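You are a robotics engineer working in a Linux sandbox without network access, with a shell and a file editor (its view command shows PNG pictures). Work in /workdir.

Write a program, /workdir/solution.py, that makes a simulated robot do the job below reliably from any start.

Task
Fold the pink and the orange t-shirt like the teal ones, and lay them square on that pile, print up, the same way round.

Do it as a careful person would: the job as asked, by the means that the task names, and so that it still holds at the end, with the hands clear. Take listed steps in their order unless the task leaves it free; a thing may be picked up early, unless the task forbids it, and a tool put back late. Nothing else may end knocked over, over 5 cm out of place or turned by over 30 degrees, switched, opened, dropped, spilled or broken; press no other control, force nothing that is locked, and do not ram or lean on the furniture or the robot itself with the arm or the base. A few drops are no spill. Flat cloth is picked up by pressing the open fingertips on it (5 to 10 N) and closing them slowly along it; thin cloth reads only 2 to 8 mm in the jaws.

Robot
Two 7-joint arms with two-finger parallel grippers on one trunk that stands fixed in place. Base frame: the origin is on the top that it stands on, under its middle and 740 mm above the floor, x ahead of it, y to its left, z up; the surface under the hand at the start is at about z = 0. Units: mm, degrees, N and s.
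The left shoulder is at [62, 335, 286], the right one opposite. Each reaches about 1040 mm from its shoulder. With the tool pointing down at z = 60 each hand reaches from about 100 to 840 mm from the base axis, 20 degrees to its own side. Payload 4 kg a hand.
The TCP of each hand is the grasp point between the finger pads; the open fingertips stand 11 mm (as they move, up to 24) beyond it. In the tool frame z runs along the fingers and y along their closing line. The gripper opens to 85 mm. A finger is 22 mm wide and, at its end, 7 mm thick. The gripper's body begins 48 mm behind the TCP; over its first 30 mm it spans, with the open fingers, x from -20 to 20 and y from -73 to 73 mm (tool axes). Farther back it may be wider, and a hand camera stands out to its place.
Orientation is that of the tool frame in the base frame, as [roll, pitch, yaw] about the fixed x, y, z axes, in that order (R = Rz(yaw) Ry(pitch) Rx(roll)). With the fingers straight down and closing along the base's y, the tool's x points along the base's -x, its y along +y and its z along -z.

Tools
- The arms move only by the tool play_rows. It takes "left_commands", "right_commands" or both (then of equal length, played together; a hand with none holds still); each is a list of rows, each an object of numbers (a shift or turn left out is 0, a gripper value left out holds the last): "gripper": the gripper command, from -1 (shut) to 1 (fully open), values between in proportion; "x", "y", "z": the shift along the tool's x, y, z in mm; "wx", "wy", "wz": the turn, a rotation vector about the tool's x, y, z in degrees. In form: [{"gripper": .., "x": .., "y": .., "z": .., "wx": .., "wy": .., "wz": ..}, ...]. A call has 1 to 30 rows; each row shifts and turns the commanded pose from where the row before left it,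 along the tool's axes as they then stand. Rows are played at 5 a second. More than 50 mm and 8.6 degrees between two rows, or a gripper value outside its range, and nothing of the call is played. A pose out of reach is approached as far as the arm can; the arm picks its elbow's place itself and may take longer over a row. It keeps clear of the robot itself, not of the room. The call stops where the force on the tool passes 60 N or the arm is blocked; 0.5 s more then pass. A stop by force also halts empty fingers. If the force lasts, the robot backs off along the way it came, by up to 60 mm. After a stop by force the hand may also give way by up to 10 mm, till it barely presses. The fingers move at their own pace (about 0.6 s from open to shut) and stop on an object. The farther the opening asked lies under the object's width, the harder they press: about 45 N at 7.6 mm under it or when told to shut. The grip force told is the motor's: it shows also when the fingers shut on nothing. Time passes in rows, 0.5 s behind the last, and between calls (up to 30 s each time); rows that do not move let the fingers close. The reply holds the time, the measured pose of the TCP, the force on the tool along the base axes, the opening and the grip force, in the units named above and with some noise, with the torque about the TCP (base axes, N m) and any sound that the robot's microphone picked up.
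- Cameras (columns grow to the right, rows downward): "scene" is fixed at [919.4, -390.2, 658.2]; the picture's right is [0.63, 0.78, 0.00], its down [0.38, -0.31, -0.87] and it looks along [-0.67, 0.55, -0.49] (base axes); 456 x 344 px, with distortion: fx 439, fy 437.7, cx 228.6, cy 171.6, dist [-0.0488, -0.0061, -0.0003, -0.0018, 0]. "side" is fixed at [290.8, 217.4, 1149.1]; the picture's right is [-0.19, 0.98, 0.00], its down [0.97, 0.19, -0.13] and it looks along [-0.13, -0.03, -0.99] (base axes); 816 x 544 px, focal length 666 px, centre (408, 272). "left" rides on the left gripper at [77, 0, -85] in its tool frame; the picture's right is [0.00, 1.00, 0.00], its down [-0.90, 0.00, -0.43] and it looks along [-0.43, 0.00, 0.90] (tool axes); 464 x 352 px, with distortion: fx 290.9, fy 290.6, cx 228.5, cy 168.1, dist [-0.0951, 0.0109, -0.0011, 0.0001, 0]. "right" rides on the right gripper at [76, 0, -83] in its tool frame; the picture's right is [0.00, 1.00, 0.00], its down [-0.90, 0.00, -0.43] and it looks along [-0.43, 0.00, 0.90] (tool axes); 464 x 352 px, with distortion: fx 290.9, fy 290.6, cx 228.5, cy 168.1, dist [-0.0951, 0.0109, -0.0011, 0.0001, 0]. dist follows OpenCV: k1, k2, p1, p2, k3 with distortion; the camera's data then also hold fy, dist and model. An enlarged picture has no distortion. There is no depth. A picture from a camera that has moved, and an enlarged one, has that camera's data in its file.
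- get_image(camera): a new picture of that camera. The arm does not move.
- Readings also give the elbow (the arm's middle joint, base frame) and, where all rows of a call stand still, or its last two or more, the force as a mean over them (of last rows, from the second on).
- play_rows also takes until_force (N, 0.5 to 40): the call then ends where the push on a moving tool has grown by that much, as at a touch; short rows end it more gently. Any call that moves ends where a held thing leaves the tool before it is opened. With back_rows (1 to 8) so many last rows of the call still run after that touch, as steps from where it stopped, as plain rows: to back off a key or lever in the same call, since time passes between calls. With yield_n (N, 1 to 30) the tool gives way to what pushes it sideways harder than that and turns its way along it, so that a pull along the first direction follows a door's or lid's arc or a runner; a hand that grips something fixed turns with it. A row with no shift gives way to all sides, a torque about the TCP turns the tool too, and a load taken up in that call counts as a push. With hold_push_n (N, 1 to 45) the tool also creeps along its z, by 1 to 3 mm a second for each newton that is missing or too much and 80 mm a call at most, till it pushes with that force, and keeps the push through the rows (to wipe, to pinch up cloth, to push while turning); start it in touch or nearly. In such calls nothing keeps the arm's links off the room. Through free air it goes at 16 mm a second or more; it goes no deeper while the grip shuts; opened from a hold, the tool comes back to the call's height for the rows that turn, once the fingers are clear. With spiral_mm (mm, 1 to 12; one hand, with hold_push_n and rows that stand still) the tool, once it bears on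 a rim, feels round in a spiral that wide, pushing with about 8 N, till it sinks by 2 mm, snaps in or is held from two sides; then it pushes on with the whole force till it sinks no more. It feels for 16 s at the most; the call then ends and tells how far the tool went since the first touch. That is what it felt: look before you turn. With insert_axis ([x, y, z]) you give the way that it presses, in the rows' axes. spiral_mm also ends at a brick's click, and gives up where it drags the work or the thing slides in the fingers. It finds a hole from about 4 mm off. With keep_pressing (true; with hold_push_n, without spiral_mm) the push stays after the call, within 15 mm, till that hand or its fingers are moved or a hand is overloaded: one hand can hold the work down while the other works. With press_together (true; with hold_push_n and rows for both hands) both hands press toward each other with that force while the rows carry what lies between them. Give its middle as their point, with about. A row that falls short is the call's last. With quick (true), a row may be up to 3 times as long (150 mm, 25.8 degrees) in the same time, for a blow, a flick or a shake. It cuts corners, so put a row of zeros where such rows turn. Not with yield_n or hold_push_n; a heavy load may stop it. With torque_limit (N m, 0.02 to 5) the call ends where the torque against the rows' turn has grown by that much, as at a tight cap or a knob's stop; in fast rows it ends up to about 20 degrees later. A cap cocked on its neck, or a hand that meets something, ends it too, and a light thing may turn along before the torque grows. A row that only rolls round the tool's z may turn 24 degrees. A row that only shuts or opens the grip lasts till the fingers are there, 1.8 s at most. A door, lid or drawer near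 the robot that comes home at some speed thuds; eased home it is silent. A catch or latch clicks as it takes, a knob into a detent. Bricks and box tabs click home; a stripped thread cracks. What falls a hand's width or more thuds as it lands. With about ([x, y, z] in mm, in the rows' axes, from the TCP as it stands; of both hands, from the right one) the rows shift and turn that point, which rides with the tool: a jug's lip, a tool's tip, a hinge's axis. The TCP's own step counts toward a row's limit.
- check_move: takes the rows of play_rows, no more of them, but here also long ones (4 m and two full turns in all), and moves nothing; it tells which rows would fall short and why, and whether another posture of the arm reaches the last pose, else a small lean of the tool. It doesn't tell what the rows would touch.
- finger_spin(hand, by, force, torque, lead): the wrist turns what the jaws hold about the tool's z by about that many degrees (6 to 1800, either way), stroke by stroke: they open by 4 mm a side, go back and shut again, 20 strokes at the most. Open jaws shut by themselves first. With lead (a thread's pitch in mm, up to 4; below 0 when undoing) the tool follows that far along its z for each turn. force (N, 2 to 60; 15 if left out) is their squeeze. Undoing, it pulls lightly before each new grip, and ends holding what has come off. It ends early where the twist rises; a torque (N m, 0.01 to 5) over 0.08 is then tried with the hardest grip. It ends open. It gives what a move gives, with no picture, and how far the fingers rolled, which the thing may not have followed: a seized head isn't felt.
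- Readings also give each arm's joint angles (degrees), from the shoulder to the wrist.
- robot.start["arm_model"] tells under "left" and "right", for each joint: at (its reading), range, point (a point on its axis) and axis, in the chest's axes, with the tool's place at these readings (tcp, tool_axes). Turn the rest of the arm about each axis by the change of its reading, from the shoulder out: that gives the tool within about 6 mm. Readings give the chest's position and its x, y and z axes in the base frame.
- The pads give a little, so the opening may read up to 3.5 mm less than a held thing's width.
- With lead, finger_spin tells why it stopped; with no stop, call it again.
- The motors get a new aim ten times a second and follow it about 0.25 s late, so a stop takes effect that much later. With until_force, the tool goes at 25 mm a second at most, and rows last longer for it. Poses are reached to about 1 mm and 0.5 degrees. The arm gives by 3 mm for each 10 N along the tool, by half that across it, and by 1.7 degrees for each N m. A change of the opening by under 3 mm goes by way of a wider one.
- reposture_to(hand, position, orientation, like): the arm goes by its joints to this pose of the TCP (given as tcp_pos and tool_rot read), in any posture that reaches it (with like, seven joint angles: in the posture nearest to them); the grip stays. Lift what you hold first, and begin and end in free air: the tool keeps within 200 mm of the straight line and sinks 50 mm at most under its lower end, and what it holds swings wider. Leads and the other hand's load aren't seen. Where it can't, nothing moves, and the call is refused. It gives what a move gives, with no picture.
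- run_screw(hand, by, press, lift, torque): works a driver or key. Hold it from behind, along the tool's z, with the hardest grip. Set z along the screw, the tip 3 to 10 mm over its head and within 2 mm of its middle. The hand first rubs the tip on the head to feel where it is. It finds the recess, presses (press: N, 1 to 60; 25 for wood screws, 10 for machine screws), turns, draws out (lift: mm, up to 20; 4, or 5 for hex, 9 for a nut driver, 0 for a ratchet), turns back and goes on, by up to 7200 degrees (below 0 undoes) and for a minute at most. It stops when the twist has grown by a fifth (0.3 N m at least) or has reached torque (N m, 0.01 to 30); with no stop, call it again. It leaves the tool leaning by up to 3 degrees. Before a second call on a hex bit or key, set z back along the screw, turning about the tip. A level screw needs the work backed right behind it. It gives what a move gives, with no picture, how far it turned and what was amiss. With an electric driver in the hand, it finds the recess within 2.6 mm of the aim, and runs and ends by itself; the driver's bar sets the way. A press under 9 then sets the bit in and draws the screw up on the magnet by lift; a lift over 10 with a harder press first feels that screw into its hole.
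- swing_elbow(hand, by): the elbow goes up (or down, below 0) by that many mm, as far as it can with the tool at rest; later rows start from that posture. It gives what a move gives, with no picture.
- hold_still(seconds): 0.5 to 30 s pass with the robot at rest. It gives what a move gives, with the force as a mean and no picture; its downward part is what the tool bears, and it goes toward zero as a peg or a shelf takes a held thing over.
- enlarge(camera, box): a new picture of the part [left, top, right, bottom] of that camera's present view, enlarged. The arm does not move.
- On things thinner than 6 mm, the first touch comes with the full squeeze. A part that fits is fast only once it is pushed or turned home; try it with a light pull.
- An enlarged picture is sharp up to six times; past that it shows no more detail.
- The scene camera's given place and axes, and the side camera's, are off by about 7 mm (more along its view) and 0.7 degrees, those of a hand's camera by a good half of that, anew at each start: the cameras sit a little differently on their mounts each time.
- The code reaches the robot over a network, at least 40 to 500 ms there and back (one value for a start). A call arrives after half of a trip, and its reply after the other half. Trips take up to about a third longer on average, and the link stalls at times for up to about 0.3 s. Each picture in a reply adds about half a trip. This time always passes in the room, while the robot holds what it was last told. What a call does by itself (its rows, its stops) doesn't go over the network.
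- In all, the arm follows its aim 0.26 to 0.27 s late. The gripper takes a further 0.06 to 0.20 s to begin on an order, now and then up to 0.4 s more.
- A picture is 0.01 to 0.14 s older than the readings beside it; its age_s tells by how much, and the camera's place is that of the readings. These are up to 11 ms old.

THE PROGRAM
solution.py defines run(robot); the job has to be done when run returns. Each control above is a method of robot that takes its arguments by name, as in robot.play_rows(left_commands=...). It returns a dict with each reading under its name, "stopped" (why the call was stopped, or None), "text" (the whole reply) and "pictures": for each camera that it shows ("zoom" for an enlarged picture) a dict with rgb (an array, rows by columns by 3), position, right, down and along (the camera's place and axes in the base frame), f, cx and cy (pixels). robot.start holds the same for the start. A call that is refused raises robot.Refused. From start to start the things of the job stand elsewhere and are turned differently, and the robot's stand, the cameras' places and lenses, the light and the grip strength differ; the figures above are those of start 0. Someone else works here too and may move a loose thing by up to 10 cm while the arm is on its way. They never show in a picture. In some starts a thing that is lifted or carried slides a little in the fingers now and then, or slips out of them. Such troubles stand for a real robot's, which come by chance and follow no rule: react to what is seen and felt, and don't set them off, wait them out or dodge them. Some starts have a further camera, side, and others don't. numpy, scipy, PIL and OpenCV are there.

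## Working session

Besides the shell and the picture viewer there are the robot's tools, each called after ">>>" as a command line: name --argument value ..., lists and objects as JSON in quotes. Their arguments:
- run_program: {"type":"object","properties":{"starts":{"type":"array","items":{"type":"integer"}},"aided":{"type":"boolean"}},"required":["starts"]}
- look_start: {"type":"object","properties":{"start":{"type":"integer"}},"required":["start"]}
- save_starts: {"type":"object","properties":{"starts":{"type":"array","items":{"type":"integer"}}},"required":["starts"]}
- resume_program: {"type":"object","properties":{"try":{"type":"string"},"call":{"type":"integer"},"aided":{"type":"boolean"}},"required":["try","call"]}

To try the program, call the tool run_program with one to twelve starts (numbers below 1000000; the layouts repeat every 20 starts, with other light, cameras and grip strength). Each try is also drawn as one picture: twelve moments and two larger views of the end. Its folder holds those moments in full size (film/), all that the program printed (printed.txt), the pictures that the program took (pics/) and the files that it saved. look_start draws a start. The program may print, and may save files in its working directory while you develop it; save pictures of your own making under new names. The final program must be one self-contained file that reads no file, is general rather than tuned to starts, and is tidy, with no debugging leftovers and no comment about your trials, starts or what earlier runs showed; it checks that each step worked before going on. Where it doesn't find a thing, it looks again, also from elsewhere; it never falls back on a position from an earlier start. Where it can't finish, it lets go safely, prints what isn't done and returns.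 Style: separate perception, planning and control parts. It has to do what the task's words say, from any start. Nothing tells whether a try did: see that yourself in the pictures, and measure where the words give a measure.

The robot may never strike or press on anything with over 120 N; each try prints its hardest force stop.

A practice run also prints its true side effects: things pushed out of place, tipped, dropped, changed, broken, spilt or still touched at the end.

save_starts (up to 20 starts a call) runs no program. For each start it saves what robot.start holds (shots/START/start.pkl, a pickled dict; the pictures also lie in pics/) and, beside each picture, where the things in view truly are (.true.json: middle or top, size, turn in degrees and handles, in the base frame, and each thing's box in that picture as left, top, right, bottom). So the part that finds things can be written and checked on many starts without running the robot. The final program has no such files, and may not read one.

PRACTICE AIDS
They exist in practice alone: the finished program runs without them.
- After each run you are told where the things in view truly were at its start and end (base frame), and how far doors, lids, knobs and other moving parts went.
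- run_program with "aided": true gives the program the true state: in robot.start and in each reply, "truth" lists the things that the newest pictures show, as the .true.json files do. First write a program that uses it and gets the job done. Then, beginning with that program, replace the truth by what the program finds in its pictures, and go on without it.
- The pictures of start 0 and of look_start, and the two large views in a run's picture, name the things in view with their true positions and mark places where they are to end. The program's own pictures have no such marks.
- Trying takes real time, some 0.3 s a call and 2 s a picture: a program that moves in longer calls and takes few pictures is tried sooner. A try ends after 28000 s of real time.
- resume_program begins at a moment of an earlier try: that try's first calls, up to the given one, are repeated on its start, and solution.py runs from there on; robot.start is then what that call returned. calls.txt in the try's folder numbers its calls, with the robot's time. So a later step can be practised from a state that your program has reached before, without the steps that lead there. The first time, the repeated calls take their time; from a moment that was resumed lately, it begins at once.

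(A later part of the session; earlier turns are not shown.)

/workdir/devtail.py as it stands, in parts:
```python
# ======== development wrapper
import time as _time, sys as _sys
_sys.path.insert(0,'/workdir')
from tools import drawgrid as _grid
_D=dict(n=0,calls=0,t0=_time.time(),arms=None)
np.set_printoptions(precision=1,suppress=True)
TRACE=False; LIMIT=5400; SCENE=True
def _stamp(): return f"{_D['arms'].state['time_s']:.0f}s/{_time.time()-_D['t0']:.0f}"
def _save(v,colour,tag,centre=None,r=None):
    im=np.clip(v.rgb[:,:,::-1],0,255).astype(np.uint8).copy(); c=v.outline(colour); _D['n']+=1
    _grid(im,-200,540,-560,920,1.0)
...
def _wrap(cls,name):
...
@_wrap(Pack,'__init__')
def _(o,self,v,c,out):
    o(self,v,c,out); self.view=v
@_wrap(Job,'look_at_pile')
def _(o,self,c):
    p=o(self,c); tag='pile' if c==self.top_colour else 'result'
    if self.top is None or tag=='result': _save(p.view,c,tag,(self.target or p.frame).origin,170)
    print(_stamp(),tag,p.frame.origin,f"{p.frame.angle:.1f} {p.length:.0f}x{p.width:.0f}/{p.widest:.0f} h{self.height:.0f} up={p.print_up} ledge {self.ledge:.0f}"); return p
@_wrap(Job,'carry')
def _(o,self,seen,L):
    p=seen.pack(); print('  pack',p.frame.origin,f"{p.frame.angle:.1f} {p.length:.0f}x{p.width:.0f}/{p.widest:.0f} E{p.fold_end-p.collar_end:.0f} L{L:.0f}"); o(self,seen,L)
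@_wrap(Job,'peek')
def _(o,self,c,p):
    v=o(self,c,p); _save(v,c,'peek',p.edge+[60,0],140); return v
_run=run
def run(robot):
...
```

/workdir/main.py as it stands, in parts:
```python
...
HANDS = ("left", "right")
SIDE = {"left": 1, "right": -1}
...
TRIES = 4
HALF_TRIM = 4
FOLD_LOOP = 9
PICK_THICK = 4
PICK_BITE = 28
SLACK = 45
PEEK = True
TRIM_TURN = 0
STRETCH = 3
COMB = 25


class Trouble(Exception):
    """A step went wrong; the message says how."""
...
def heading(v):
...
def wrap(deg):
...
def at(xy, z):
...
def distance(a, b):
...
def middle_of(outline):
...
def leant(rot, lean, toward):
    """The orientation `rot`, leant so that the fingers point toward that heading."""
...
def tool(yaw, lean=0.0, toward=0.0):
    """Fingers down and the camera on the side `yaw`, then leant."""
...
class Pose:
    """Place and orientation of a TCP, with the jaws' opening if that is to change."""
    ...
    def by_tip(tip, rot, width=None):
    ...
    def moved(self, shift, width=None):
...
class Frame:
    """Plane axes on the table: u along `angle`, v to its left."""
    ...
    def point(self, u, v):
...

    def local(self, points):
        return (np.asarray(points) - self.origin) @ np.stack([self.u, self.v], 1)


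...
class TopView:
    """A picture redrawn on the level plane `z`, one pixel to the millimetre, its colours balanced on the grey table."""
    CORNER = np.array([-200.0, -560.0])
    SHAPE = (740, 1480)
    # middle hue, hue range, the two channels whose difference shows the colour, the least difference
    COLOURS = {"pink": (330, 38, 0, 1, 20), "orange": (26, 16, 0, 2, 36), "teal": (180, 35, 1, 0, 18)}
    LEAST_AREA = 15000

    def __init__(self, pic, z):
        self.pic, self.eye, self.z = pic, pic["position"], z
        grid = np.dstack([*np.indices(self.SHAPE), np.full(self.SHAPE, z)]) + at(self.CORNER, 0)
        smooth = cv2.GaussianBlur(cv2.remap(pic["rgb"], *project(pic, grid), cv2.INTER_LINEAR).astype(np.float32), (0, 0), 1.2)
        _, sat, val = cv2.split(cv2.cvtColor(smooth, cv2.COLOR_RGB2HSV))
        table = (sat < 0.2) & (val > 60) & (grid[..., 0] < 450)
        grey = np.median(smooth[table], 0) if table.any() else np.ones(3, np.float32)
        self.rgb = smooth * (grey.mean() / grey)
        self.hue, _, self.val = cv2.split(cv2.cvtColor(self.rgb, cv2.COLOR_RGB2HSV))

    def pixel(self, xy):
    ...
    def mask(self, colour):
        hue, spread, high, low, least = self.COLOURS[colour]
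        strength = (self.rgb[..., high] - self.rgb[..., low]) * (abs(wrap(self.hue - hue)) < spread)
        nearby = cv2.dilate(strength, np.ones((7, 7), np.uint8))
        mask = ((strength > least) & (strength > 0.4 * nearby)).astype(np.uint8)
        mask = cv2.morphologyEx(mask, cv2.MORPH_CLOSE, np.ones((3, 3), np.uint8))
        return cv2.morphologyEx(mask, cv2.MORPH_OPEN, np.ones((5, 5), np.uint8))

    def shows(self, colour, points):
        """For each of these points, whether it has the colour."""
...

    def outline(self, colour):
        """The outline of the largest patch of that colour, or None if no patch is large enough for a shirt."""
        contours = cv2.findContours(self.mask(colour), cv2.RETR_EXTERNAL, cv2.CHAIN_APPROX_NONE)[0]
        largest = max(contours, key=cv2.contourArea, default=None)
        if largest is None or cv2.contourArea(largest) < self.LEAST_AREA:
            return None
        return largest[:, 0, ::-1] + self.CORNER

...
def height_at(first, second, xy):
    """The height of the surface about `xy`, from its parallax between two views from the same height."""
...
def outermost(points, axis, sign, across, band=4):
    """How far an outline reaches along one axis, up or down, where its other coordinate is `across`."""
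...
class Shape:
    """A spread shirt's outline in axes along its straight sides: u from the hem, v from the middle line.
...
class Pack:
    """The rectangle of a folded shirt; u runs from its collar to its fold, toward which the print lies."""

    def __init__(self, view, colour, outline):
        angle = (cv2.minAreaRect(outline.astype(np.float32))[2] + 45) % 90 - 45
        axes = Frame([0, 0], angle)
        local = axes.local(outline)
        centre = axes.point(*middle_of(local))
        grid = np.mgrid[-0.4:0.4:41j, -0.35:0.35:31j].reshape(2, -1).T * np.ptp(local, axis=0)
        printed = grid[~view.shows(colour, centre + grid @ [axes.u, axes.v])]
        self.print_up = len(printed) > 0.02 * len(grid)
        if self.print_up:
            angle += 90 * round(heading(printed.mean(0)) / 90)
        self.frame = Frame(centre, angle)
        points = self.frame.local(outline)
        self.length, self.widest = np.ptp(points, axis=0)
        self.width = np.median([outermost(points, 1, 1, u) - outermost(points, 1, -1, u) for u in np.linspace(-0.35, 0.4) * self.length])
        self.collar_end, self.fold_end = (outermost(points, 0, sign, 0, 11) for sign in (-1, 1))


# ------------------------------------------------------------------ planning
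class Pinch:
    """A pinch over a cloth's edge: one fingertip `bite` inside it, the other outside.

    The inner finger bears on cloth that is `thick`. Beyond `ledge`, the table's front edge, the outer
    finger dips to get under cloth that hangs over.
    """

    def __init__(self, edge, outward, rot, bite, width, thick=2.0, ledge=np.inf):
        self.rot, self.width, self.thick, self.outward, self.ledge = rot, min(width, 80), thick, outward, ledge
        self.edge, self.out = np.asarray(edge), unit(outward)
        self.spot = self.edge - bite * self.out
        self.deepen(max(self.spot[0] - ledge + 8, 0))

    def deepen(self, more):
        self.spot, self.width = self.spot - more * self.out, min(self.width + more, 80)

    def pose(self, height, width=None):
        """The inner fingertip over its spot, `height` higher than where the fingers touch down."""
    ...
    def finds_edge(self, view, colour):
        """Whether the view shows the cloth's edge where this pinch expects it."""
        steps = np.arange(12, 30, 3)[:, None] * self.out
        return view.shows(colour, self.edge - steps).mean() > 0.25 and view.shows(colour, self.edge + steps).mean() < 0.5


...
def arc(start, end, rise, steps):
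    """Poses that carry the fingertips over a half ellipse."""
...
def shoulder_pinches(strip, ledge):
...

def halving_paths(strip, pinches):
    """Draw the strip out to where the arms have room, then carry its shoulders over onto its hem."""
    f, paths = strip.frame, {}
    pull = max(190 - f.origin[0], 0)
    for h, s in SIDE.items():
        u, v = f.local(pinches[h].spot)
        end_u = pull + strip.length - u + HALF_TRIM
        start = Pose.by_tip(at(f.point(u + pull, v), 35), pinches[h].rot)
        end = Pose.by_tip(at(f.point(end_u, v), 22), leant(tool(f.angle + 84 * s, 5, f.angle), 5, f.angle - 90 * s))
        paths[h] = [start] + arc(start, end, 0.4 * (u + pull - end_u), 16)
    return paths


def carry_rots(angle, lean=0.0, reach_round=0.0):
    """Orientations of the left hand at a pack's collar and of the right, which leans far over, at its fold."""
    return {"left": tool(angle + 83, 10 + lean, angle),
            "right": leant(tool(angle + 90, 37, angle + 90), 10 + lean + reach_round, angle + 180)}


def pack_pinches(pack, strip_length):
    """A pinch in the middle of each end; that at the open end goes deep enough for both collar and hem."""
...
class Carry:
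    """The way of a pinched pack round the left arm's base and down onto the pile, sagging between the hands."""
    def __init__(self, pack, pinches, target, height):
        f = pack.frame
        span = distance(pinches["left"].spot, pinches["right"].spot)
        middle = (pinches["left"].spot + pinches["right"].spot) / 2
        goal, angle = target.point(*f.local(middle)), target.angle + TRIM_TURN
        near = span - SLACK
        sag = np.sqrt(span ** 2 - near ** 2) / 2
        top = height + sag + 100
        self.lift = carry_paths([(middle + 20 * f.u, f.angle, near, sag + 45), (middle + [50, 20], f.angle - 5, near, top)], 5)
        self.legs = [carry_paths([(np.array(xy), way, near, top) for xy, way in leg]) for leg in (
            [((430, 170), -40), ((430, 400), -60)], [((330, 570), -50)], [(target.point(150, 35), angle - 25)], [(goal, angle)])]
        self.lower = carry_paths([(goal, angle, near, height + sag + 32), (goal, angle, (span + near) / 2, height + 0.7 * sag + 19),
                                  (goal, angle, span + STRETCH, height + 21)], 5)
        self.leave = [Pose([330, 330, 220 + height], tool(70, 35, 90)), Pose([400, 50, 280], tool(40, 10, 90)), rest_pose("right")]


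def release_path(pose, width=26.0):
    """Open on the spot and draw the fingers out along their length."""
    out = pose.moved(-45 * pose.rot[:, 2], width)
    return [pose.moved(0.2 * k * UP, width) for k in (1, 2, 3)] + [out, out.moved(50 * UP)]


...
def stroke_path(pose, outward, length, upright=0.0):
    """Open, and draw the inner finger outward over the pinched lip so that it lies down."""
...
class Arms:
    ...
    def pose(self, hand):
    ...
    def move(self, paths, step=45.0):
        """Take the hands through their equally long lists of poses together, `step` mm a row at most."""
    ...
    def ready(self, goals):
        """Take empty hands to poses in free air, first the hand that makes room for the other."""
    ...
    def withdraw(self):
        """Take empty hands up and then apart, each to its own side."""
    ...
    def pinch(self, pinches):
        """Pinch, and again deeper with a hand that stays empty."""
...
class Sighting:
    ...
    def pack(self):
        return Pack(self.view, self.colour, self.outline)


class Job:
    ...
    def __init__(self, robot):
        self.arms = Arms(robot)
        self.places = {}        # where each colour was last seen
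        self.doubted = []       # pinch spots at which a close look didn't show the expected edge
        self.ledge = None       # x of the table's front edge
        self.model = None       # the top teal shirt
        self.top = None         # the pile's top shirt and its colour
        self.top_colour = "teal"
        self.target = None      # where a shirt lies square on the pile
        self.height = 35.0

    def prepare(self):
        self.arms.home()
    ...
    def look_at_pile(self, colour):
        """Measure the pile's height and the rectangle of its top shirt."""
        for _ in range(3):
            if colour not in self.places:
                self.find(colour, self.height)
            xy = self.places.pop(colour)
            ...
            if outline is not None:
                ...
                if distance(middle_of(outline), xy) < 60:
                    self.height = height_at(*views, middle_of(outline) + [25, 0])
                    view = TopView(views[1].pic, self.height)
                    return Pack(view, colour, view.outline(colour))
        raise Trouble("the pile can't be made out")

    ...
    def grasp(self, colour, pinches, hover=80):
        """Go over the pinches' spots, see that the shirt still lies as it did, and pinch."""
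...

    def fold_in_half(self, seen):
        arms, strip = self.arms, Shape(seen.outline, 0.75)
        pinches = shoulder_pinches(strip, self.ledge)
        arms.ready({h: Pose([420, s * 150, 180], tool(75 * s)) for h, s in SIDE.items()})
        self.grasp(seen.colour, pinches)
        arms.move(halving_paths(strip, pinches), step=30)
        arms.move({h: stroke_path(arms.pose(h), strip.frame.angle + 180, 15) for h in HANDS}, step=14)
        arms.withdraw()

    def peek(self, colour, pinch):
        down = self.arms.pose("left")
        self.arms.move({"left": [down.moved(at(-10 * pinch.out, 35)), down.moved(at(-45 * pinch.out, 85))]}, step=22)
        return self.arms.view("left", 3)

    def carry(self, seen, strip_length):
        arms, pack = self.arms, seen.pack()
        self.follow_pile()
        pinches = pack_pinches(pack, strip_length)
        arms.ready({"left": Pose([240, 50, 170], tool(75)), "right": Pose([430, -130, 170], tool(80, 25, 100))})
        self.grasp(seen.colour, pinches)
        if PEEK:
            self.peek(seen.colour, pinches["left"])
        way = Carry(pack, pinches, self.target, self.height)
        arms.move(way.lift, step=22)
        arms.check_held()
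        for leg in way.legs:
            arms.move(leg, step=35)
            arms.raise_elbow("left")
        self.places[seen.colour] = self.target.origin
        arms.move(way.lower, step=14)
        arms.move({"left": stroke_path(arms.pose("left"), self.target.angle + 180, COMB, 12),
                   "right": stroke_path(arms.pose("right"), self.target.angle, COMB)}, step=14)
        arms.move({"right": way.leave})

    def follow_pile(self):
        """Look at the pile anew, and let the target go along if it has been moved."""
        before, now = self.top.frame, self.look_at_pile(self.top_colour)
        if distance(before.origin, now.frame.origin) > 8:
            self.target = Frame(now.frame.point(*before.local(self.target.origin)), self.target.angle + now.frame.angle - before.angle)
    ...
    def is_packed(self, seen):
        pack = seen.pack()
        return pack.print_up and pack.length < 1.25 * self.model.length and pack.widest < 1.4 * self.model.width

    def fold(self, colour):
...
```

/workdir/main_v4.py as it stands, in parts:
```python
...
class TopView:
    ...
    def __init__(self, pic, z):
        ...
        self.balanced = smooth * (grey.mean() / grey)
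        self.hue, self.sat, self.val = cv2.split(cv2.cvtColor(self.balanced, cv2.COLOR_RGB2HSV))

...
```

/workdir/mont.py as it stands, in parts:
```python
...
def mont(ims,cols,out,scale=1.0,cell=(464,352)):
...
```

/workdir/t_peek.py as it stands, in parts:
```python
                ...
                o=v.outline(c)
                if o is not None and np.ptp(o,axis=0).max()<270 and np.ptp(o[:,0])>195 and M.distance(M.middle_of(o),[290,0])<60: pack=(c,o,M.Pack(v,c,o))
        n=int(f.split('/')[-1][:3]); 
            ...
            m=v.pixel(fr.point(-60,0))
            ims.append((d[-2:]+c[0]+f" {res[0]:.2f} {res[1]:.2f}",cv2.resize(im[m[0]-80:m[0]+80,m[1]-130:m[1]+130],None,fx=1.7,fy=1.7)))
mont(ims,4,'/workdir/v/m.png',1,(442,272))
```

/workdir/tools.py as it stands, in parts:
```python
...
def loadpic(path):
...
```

View /workdir/v/m.png

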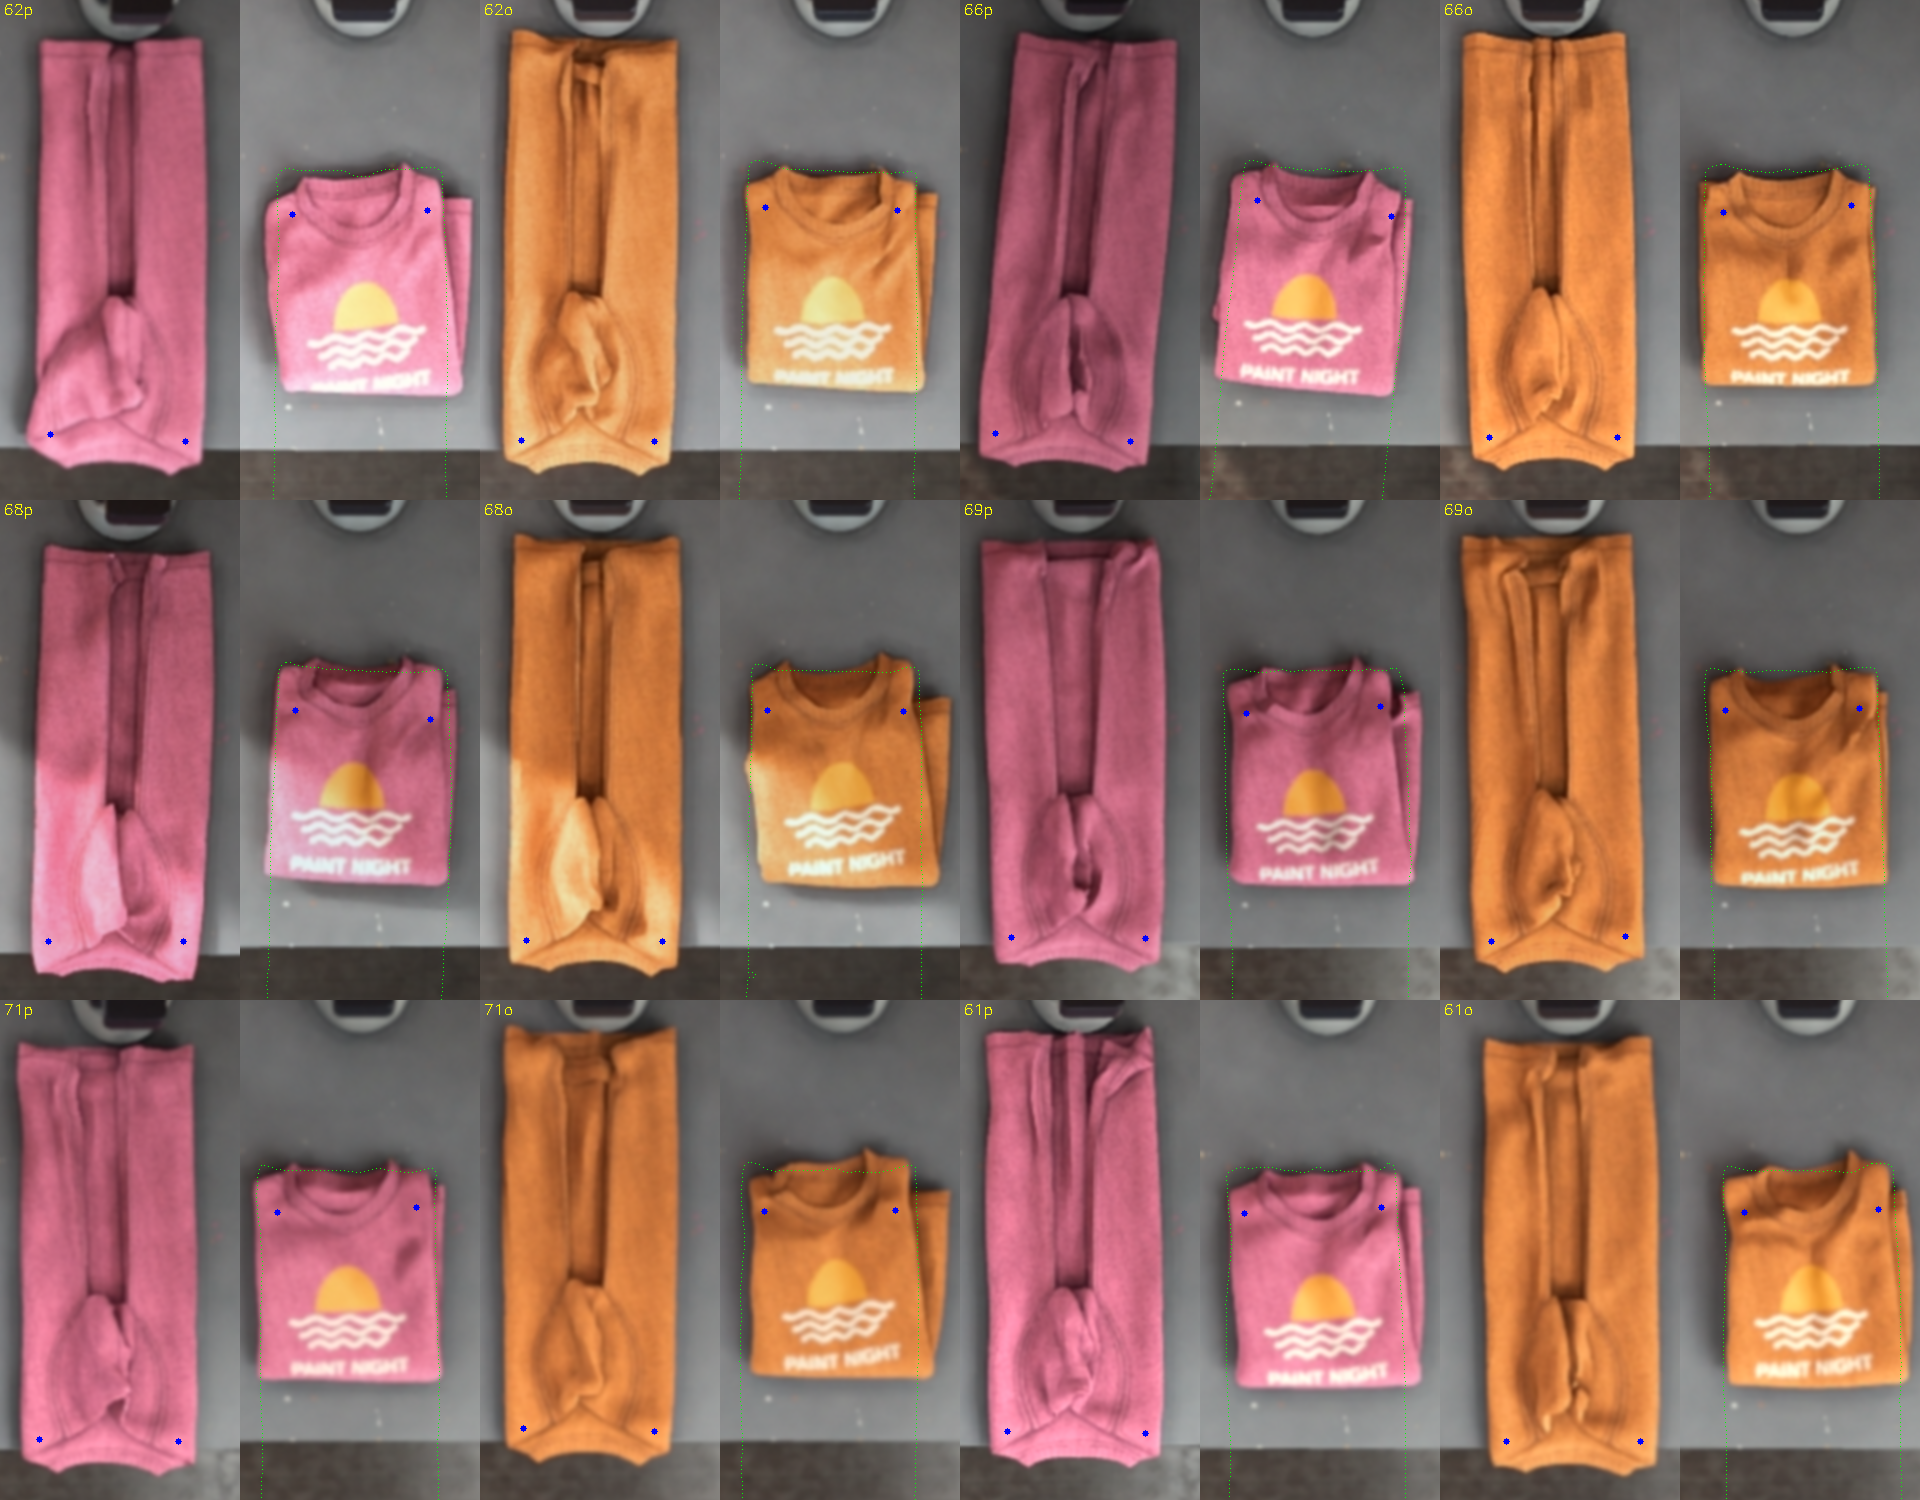

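```bash
cd /workdir && cat > t_floor.py <<'EOF'
import glob, numpy as np, cv2, json, sys
from tools import loadpic
import main as M
seen=set(); out=[]
for d in sorted(glob.glob('runs/0[12]*_start*')):
    k=d.split('start')[1]
    if k in seen: continue
    best=None
    for f in sorted(glob.glob(d+'/pics/*_right.png')):
        j=json.load(open(f.replace('.png','.json')))
        if abs(j['position'][2]-560)<15 and abs(j['position'][1])<90: best=f
    if not best: continue
    seen.add(k); p=loadpic(best)
    for q in ('position','right','down','along'): p[q]=np.array(p[q])
    v=M.TopView(p,8); st=(v.rgb[...,0]-v.rgb[...,2])*(abs(M.wrap(v.hue-26))<16)
    fl=st[705:735,360:760]; out.append((np.percentile(fl,95),k,np.percentile((v.rgb[...,0]-v.rgb[...,2])[705:735,360:760]/np.maximum(v.val[705:735,360:760],1),90)))
print(len(out),' '.join(f"{k}:{a:.0f}/{s:.2f}" for a,k,s in sorted(out,reverse=True)))
EOF
python3 t_floor.py; python3 - <<'EOF'
import pickle,numpy as np
D=pickle.load(open('/workdir/v/packs.pkl','rb'))
for c in ('orange',):
    print([ (n,int(np.percentile((r[...,0]-r[...,2])[90:140,100:200],5)), round(float(np.percentile(((r[...,0]-r[...,2])/r.max(2))[90:140,100:200],5)),2)) for n,k,r,o in D if k==c][:40])
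EOF
```

```text
23 60:23/0.22 69:22/0.26 8:22/0.24 66:22/0.25 0:21/0.25 9:21/0.27 2:21/0.22 65:21/0.22 1:20/0.21 64:19/0.24 5:18/0.22 71:18/0.22 61:17/0.19 3:15/0.23 7:15/0.19 68:15/0.20 62:14/0.17 72:14/0.21 40:13/0.20 12:13/0.22 67:13/0.20 63:12/0.18 32:12/0.16
[('60/232', 128, 0.67), ('60/272', 84, 0.68), ('61/243', 117, 0.66), ('61/259', 65, 0.69), ('61/275', 65, 0.7), ('62/244', 133, 0.6), ('62/284', 63, 0.71), ('63/234', 108, 0.68), ('63/250', 8, 0.15), ('63/266', 8, 0.14), ('65/243', 122, 0.68), ('65/282', 77, 0.68), ('66/243', 119, 0.67), ('66/259', 29, 0.42), ('66/275', 9, 0.21), ('67/232', 111, 0.6), ('67/273', 69, 0.7), ('68/239', 116, 0.69), ('68/277', 63, 0.72), ('69/241', 99, 0.69), ('69/257', 20, 0.32), ('71/241', 104, 0.68), ('71/257', 6, 0.1), ('72/232', 125, 0.65), ('72/248', 14, 0.19), ('72/280', 9, 0.12)]<stdin>:4: RuntimeWarning: invalid value encountered in divide
```

```bash
cd /workdir && python3 - <<'EOF'
import re
s=open('main.py').read()
def rep(a,b):
    global s
    assert s.count(a)==1,(s.count(a),a)
    s=s.replace(a,b)
rep('''HALF_TRIM = 4
FOLD_LOOP = 9
PICK_THICK = 4
PICK_BITE = 28
SLACK = 45
PEEK = True
TRIM_TURN = 0
STRETCH = 3
COMB = 25
''','''HALF_TRIM = 5
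FOLD_LOOP = 9
PICK_THICK = 2
PICK_BITE = 30
SLACK = 45
STRETCH = 3
COMB = 25
SETTLE = (-6, 3)
''')
rep('''    def local(self, points):
''','''    def grid(self, us, vs):
        return np.array([self.point(u, v) for u in us for v in vs])

    def local(self, points):
''')
rep('''    # middle hue, hue range, the two channels whose difference shows the colour, the least difference
    COLOURS = {"pink": (330, 38, 0, 1, 20), "orange": (26, 16, 0, 2, 36), "teal": (180, 35, 1, 0, 18)}
''','''    # middle hue, hue range, least saturation, the two channels whose difference shows the colour, the least difference
    COLOURS = {"pink": (330, 38, 0, 0, 1, 20), "orange": (26, 16, 0.36, 0, 2, 36), "teal": (180, 35, 0, 1, 0, 18)}
''')
rep("self.hue, _, self.val = cv2.split","self.hue, self.sat, self.val = cv2.split")
rep('''        hue, spread, high, low, least = self.COLOURS[colour]
        strength = (self.rgb[..., high] - self.rgb[..., low]) * (abs(wrap(self.hue - hue)) < spread)
''','''        hue, spread, sat, high, low, least = self.COLOURS[colour]
        strength = (self.rgb[..., high] - self.rgb[..., low]) * (abs(wrap(self.hue - hue)) < spread) * (self.sat > sat)
''')
rep('''    def outline(self, colour):
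''','''    def shows_print(self, points):
        """For each of these points, whether it lies on one of the print's thin white lines."""
        pixels = tuple(self.pixel(points).T)
        lines = cv2.morphologyEx(self.rgb.min(2), cv2.MORPH_TOPHAT, np.ones((15, 15), np.uint8))
        return lines[pixels] > 0.13 * np.median(self.val[pixels])

    def outline(self, colour):
''')
rep('''    def __init__(self, view, colour, outline):
        angle = (cv2.minAreaRect(outline.astype(np.float32))[2] + 45) % 90 - 45
        axes = Frame([0, 0], angle)
        local = axes.local(outline)
        centre = axes.point(*middle_of(local))
        grid = np.mgrid[-0.4:0.4:41j, -0.35:0.35:31j].reshape(2, -1).T * np.ptp(local, axis=0)
        printed = grid[~view.shows(colour, centre + grid @ [axes.u, axes.v])]
        self.print_up = len(printed) > 0.02 * len(grid)
        if self.print_up:
            angle += 90 * round(heading(printed.mean(0)) / 90)
        self.frame = Frame(centre, angle)
''','''    def __init__(self, view, outline):
        axes = Frame([0, 0], (cv2.minAreaRect(outline.astype(np.float32))[2] + 45) % 90 - 45)
        local = axes.local(outline)
        axes = Frame(axes.point(*middle_of(local)), axes.angle)
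        grid = axes.grid(*(size * np.linspace(-0.38, 0.38, 60) for size in np.ptp(local, axis=0)))
        printed = axes.local(grid[view.shows_print(grid)])
        self.print_up = len(printed) > 0.025 * len(grid)
        quarters = round(heading(np.median(printed, 0)) / 90) if self.print_up else 0
        self.frame = Frame(axes.origin, axes.angle + 90 * quarters)
''')
rep('''        self.collar_end, self.fold_end = (outermost(points, 0, sign, 0, 11) for sign in (-1, 1))

''','''        self.collar_end, self.fold_end = (outermost(points, 0, sign, 0, 11) for sign in (-1, 1))
        self.left_side = outermost(points, 1, 1, self.collar_end + 60)

    def hem_stayed(self, view, colour):
        """Whether a view with the open end lifted still shows cloth at both of the hem's corners."""
        us = self.collar_end + np.arange(26, 50, 4)
        corners = (self.frame.grid(us, np.arange(-75, -44, 5)), self.frame.grid(us, self.left_side - np.arange(6, 25, 3)))
        return all(view.shows(colour, corner).mean() > 0.5 for corner in corners)


def hem_corner(view, colour, hem, v):
    """The corner of a strip's hem that is expected at `v` along the frame `hem`."""
    grid = hem.grid(np.arange(-40, 55, 2), v + np.arange(-50, 51, 2))
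    cloth = hem.local(grid[view.shows(colour, grid)])
    if len(cloth) < 50:
        return hem.point(0, v)
    return hem.point(np.percentile(cloth[:, 0], 4), np.percentile(cloth[:, 1], 97 if v > 0 else 3))

''')
i=s.index('def halving_paths'); j=s.index('def carry_rots')
s=s[:i]+'''class Halving:
    """Draws a strip out to where the arms have room, and carries its shoulders over onto its hem.

    Lifting the shoulders drags the hem along, so the way down is planned from a look at the hem.
    """
    STEPS, LOOK = 16, 11
    DRAG = 25

    def __init__(self, strip, pinches):
        f = strip.frame
        pull = max(168 - f.origin[0], 0)
        self.spots = {h: f.local(p.spot) - [strip.length, 0] for h, p in pinches.items()}
        self.collar = f.point(pull + strip.length, 0)
        self.starts = {h: Pose.by_tip(at(p.spot + pull * f.u, 35), p.rot) for h, p in pinches.items()}
        self.hem = Frame(f.point(pull + self.DRAG, 0), f.angle)
        self.up = {h: [self.starts[h]] + self.over(h)[:self.LOOK] for h in HANDS}

    def over(self, hand):
        (u, v), s, angle = self.spots[hand], SIDE[hand], self.hem.angle
        end = Pose.by_tip(at(self.hem.point(HALF_TRIM - u, v), 22), leant(tool(angle + 84 * s, 5, angle), 5, angle - 90 * s))
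        return arc(self.starts[hand], end, 0.42 * distance(self.starts[hand].tip, end.tip), self.STEPS)

    def down(self, corners):
        middle = np.mean(corners, 0)
        self.hem = Frame(middle, heading(self.collar - middle))
        return {h: self.over(h)[self.LOOK:] for h in HANDS}


'''+s[j:]
rep("goal, angle = target.point(*f.local(middle)), target.angle + TRIM_TURN","goal, angle = target.point(*f.local(middle) + SETTLE), target.angle")
rep('''def release_path(''','''def peek_path(pose, pinch):
    return [pose.moved(at(-10 * pinch.out, 35)), pose.moved(at(-45 * pinch.out, 85))]


def release_path(''')
rep("return Pack(self.view, self.colour, self.outline)","return Pack(self.view, self.outline)")
rep('''                    self.height = height_at(*views, middle_of(outline) + [25, 0])
                    view = TopView(views[1].pic, self.height)
                    return Pack(view, colour, view.outline(colour))
''','''                    self.heights[colour] = self.height = height_at(*views, middle_of(outline) + [25, 0])
                    view = TopView(views[1].pic, np.mean(list(self.heights.values())[-2:]))
                    return Pack(view, view.outline(colour))
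''')
rep('''        self.height = 35.0
''','''        self.height = 35.0
        self.heights = {}
''')
i=s.index('    def fold_in_half'); j=s.index('        way = Carry(')
s=s[:i]+'''    def fold_in_half(self, seen):
        arms, strip = self.arms, Shape(seen.outline, 0.75)
        if strip.length < 1.75 * self.model.length:
            raise Trouble("it lies neither open nor neatly folded")
        pinches = shoulder_pinches(strip, self.ledge)
        arms.ready({h: Pose([420, s * 150, 180], tool(75 * s)) for h, s in SIDE.items()})
        self.grasp(seen.colour, pinches)
        way = Halving(strip, pinches)
        arms.move(way.up, step=30)
        corners = [hem_corner(arms.view(h, 5), seen.colour, way.hem, s * strip.width / 2) for h, s in SIDE.items()]
        arms.move(way.down(corners), step=30)
        arms.move({h: stroke_path(arms.pose(h), way.hem.angle + 180, 15) for h in HANDS}, step=14)
        arms.withdraw()

    def secure_hem(self, colour, pack, pinch):
        """Lift the pack's open end a little to see that the hem comes along; if not, lay it back and pinch deeper."""
        arms = self.arms
        for tries_left in reversed(range(3)):
            down = arms.pose("left")
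            path = peek_path(down, pinch)
            arms.move({"left": path}, step=22)
            if not pack.hem_stayed(arms.view("left", 3), colour):
                return
            arms.move({"left": [path[0], down]}, step=22)
            arms.move({"left": stroke_path(down, pinch.outward, COMB, 12)}, step=14)
            if tries_left:
                pinch.deepen(12)
                arms.pinch({"left": pinch})
        raise Trouble("the fingers don't catch its hem")

    def carry(self, seen, strip_length):
        arms, pack = self.arms, seen.pack()
        self.follow_pile()
        pinches = pack_pinches(pack, strip_length)
        arms.ready({"left": Pose([240, 50, 170], tool(75)), "right": Pose([430, -130, 170], tool(80, 25, 100))})
        self.grasp(seen.colour, pinches)
        self.secure_hem(seen.colour, pack, pinches["left"])
'''+s[j:]
rep('''        return pack.print_up and pack.length < 1.25 * self.model.length and pack.widest < 1.4 * self.model.width
''','''        return (pack.print_up and abs(wrap(pack.frame.angle - self.target.angle)) < 30
                and 0.85 < pack.length / self.model.length < 1.25 and pack.widest < 1.4 * self.model.width)
''')
open('main.py','w').write(s)

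d=open('devtail.py').read()
d=d.replace('''import time as _time, sys as _sys
_sys.path.insert(0,'/workdir')
from tools import drawgrid as _grid
''','''import time as _time
def _grid(im,x0,x1,y0,y1,res,step=100):
    for x in range(int(np.ceil(x0/step))*step,int(x1),step):
        for y in range(int(np.ceil(y0/step))*step,int(y1),step):
            cv2.drawMarker(im,(int((y-y0)/res),int((x-x0)/res)),(255,255,255),cv2.MARKER_CROSS,7,1)
def _truth():
    for t in _D['arms'].state.get('truth') or []:
        if isinstance(t,dict): print('    true',{k:(np.round(v).astype(int).tolist() if k!='name' else v) for k,v in t.items() if k in('name','centre','corners','top_z','size','top')})
''')
d=d.replace('''def _(o,self,v,c,out):
    o(self,v,c,out); self.view=v''','''def _(o,self,v,out):
    o(self,v,out); self.view=v''')
d=d.replace('''ledge {self.ledge:.0f}"); return p''','''ledge {self.ledge:.0f}")
    if tag=='result' or self.top is None: _truth()
    return p''')
i=d.index("@_wrap(Job,'peek')"); j=d.index("_run=run")
d=d[:i]+'''@_wrap(Pack,'hem_stayed')
def _(o,self,v,c):
    r=o(self,v,c); _save(v,c,'peek',self.frame.point(-50,0),140); print('  stayed' if r else '  came'); return r
_hc=hem_corner
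def hem_corner(v,c,hem,w):
    p=_hc(v,c,hem,w); print('  corner',hem.local(p)-[0,w]); cv2.circle(v.rgb,tuple(map(int,v.pixel(p)[::-1])),3,(0,0,255),-1); _save(v,c,'corner',hem.point(20,0),140); return p
'''+d[j:]
open('devtail.py','w').write(d)
EOF
cat dry.py; python3 - <<'EOF'
import sys; sys.path.insert(0,'/workdir')
import glob, numpy as np, json, os
os.chdir('/workdir')
from tools import loadpic
import main as M
def lp(f):
    p=loadpic(f)
    for k in ('position','right','down','along'): p[k]=np.array(p[k])
    return p
# doubts
for s,e,o in (('61',[487,73.3],1.1),('62',[487.1,50.7],-1.2),('65',[487,52.8],0),('66',[486.9,67.2],1),('68',[496.1,61.1],-.8),('69',[481.9,68.8],1.5),('71',[482,52.8],0)):
    for f in sorted(glob.glob(f'runs/020_start{s}/pics/2*_left.png')):
        j=json.load(open(f.replace('.png','.json')))
        if j['position'][0]>440 and j['position'][2]<230 and 100<j['position'][1]<200:
            print(s,f[-12:],M.Pinch(e,o,M.tool(90),28,46).finds_edge(M.TopView(lp(f),8),'orange')); break
EOF
sed -i 's/M.Pack(v,c,o)/M.Pack(v,o)/; s/ims.append((d\[-2:\]+c\[0\]+f" {res\[0\]:.2f} {res\[1\]:.2f}"/print(d[-2:],c,P.hem_stayed(v,c),P.print_up,round(P.frame.angle,1)); ims.append((d[-2:]+c[0]+f" {res[0]:.2f} {res[1]:.2f}"/' t_peek.py; python3 t_peek.py 020
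```

```text
TRACE=True; LIMIT=900; SCENE=False; VAR={}
def ENTRY(robot):
    LIFT=50
    def rect(x0,x1,y0,y1):
        m=np.zeros((900,900),np.uint8); m[x0:x1,y0+400:y1+400]=1
        return cv2.findContours(m,0,1)[0][0][:,0,::-1]-np.array([0,400.])
    class V:
        def shows(self,c,pts): return ~((abs(pts[:,0]-330)<30)&(abs(pts[:,1])<40))
    seq=[None,rect(58,498,-160,160),rect(58,498,-160,88),rect(58,495,-88,88),rect(188,402,-88,88)]*2
    find=Job.find
    def fake(self,c,z=5,hand=None):
        o=seq.pop(0)
        if o is None: return find(self,c,z,hand)
        self.look_from(self.places[c],z,hand); self.places[c]=middle_of(o); return Sighting(V(),c,o)
    Job.find=fake
    sub=Arms.subdivide
    def lifted(self,paths,step):
        return sub(self,{h:[Pose(at(p.pos,max(p.pos[2],75 if p.pos[0]>130 or p.pos[1]<400 else 100)),p.rot,p.width) for p in paths[h]] for h in paths},step)
    Arms.subdivide=lifted
    Arms.pinch=lambda self,p: self.move({h:[q.pose(0),q.pose(0,5)] for h,q in p.items()})
    Pinch.finds_edge=lambda *a: True
    lap=Job.look_at_pile
    def pile(self,c):
        p=lap(self,'teal'); self.height+=4+21*(c!='teal'); return p
    Job.look_at_pile=pile
    _run(robot)
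61 221_left.png False
62 222_left.png False
65 219_left.png False
66 221_left.png False
68 217_left.png False
69 219_left.png False
71 219_left.png False
60 pink False True 0.9
60 orange True True -1.6
61 pink False True 1.8
62 pink False True -1.2
62 orange True True -3.0
63 pink True True -0.5
64 pink True True 1.8
65 pink False True 1.0
65 orange False True 0.0
66 pink False True -6.3
67 pink False True -1.8
67 orange False True 2.1
```

```bash
cd /workdir && python3 - <<'EOF'
import glob, numpy as np, json, cv2
from tools import loadpic
from mont import mont
import main as M
def lp(f):
    p=loadpic(f)
    for k in ('position','right','down','along'): p[k]=np.array(p[k])
    return p
ims=[]
for s,n,e,o in (('61',221,[487,73.3],1.1),('62',222,[487.1,50.7],-1.2),('68',217,[496.1,61.1],-.8),('71',219,[482,52.8],0)):
    p=lp(f'runs/020_start{s}/pics/{n}_left.png'); v=M.TopView(p,8); P=M.Pinch(e,o,M.tool(90),28,46)
    st=np.arange(12,30,3)[:,None]*P.out
    print(s,v.shows('orange',P.edge-st).mean(),v.shows('orange',P.edge+st).mean(),[ (round(float(v.hue[tuple(q)])),round(float(v.sat[tuple(q)]),2)) for q in v.pixel(P.edge-st)[::2]])
    ims.append((s,p['rgb'][:,:,::-1].copy()))
    m=v.pixel(e); im=np.clip(v.rgb[:,:,::-1],0,255).astype(np.uint8).copy(); im[v.mask('orange')>0]//=2; cv2.circle(im,(int(m[1]),int(m[0])),2,(255,0,0),-1)
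    ims.append((s,cv2.resize(im[m[0]-100:m[0]+50,m[1]-100:m[1]+100],None,fx=2,fy=2)))
mont(ims,4,'v/m.png',1,(420,320))
EOF
```

```text
61 1.0 0.5 [(26, 0.67), (26, 0.61), (27, 0.61)]
62 1.0 0.5 [(30, 0.57), (27, 0.64), (30, 0.54)]
68 1.0 0.5 [(26, 0.62), (24, 0.68), (28, 0.59)]
71 1.0 0.8333333333333334 [(25, 0.67), (26, 0.65), (27, 0.64)]
```

View /workdir/v/m.png

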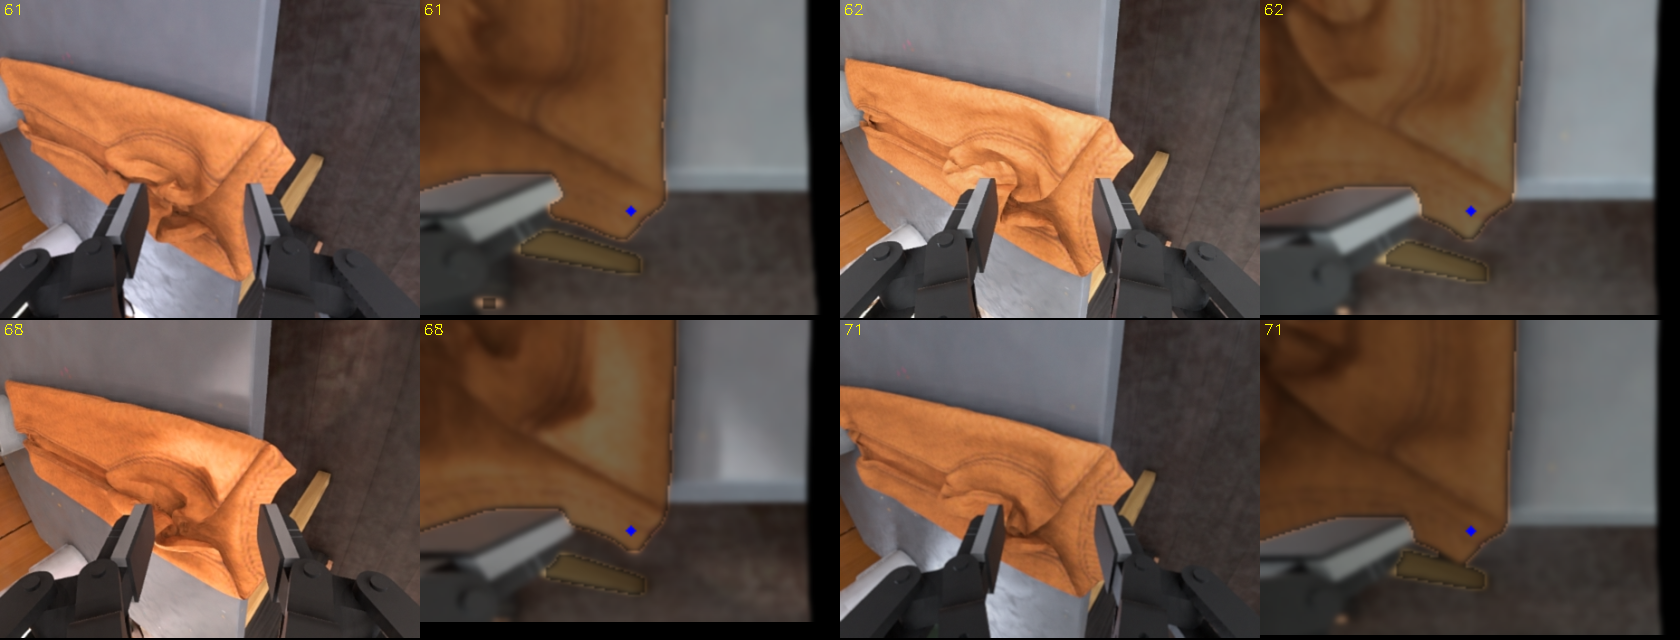

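```bash
cd /workdir && python3 - <<'EOF'
s=open('main.py').read()
def rep(a,b):
    global s
    assert s.count(a)==1,(s.count(a),a)
    s=s.replace(a,b)
rep('''        """Whether the view shows the cloth's edge where this pinch expects it."""
        steps = np.arange(12, 30, 3)[:, None] * self.out
        return view.shows(colour, self.edge - steps).mean() > 0.25 and view.shows(colour, self.edge + steps).mean() < 0.5
''','''        """Whether the view shows the cloth's edge where this pinch expects it; what lies off the table is left out."""
        steps = np.arange(12, 30, 3)[:, None] * self.out
        inside, outside = self.edge - steps, self.edge + steps
        return view.shows(colour, inside).mean() > 0.25 and (view.shows(colour, outside) & (outside[:, 0] < self.ledge)).mean() < 0.5
''')
open('main.py','w').write(s)
d=open('dry.py').read()
d=d.replace('''        def shows(self,c,pts): return ~((abs(pts[:,0]-330)<30)&(abs(pts[:,1])<40))''','''        def shows_print(self,pts): return ((abs(pts[:,0]-350)<30)&(abs(pts[:,1])<40))''')
open('dry.py','w').write(d)
EOF
cat > t_halve.py <<'EOF'
import numpy as np, cv2, main as M
np.set_printoptions(precision=0,suppress=True)
m=np.zeros((900,900),np.uint8); m[58:495,400-88:400+88]=1
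o=cv2.findContours(m,0,1)[0][0][:,0,::-1]-np.array([0,400.])
st=M.Shape(o,0.75); p=M.shoulder_pinches(st,469); w=M.Halving(st,p)
print(w.hem.origin,[q.tip for q in w.up['left']])
d=w.down([np.array([200,110.]),np.array([190,-66.])]); print(w.hem.origin,w.hem.angle)
for h in d: print([q.tip for q in d[h]])
pk=M.Pack(type('V',(),dict(shows_print=lambda s,pts:(abs(pts[:,0]-350)<30)))(),o*[0.5,1]+[160,0]); pp=M.pack_pinches(pk,437)
c=M.Carry(pk,pp,M.Frame([12,545],1.5),33); print({h:c.lower[h][-1].tip for h in pp},{h:(pp[h].spot,pp[h].width) for h in pp})
EOF
python3 t_halve.py
cat > var.py <<'EOF'
LIMIT=5800
VAR={80:dict(TRACE=True),81:{},82:{},83:{},84:dict(PICK_BITE=40),85:dict(PICK_BITE=40),86:dict(PICK_BITE=40,PICK_THICK=4),87:dict(PICK_THICK=4),
88:dict(HALF_TRIM=12),89:dict(HALF_TRIM=12),90:dict(HALF_TRIM=-2,PICK_BITE=36),92:dict(TRACE=True,HALF_TRIM=-2,PICK_BITE=36)}
EOF
cat main.py devtail.py var.py > solution.py; python3 -m pyflakes solution.py 2>&1 | head; cp main.py main_v6.py
```

```text
[193.  -0.] [array([571.,  67.,  35.]), array([568.,  67.,  63.]), array([558.,  67.,  89.]), array([542.,  67., 113.]), array([521.,  67., 134.]), array([495.,  67., 151.]), array([466.,  67., 163.]), array([434.,  67., 170.]), array([401.,  67., 171.]), array([368.,  67., 167.]), array([336.,  67., 158.]), array([307.,  67., 144.])]
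[195.  22.] -3.1487944240639214
[array([286.,  84., 123.]), array([265.,  86., 101.]), array([249.,  87.,  76.]), array([240.,  87.,  50.]), array([237.,  87.,  22.])]
[array([279., -50., 126.]), array([258., -49., 103.]), array([242., -48.,  78.]), array([233., -48.,  50.]), array([229., -47.,  22.])]
{'left': array([-60., 546.,  54.]), 'right': array([ 84., 550.,  54.])} {'left': (array([234.,  -0.]), np.float64(65.0)), 'right': (array([375.,  -0.]), 52)}
python3.13: No module named pyflakes
```

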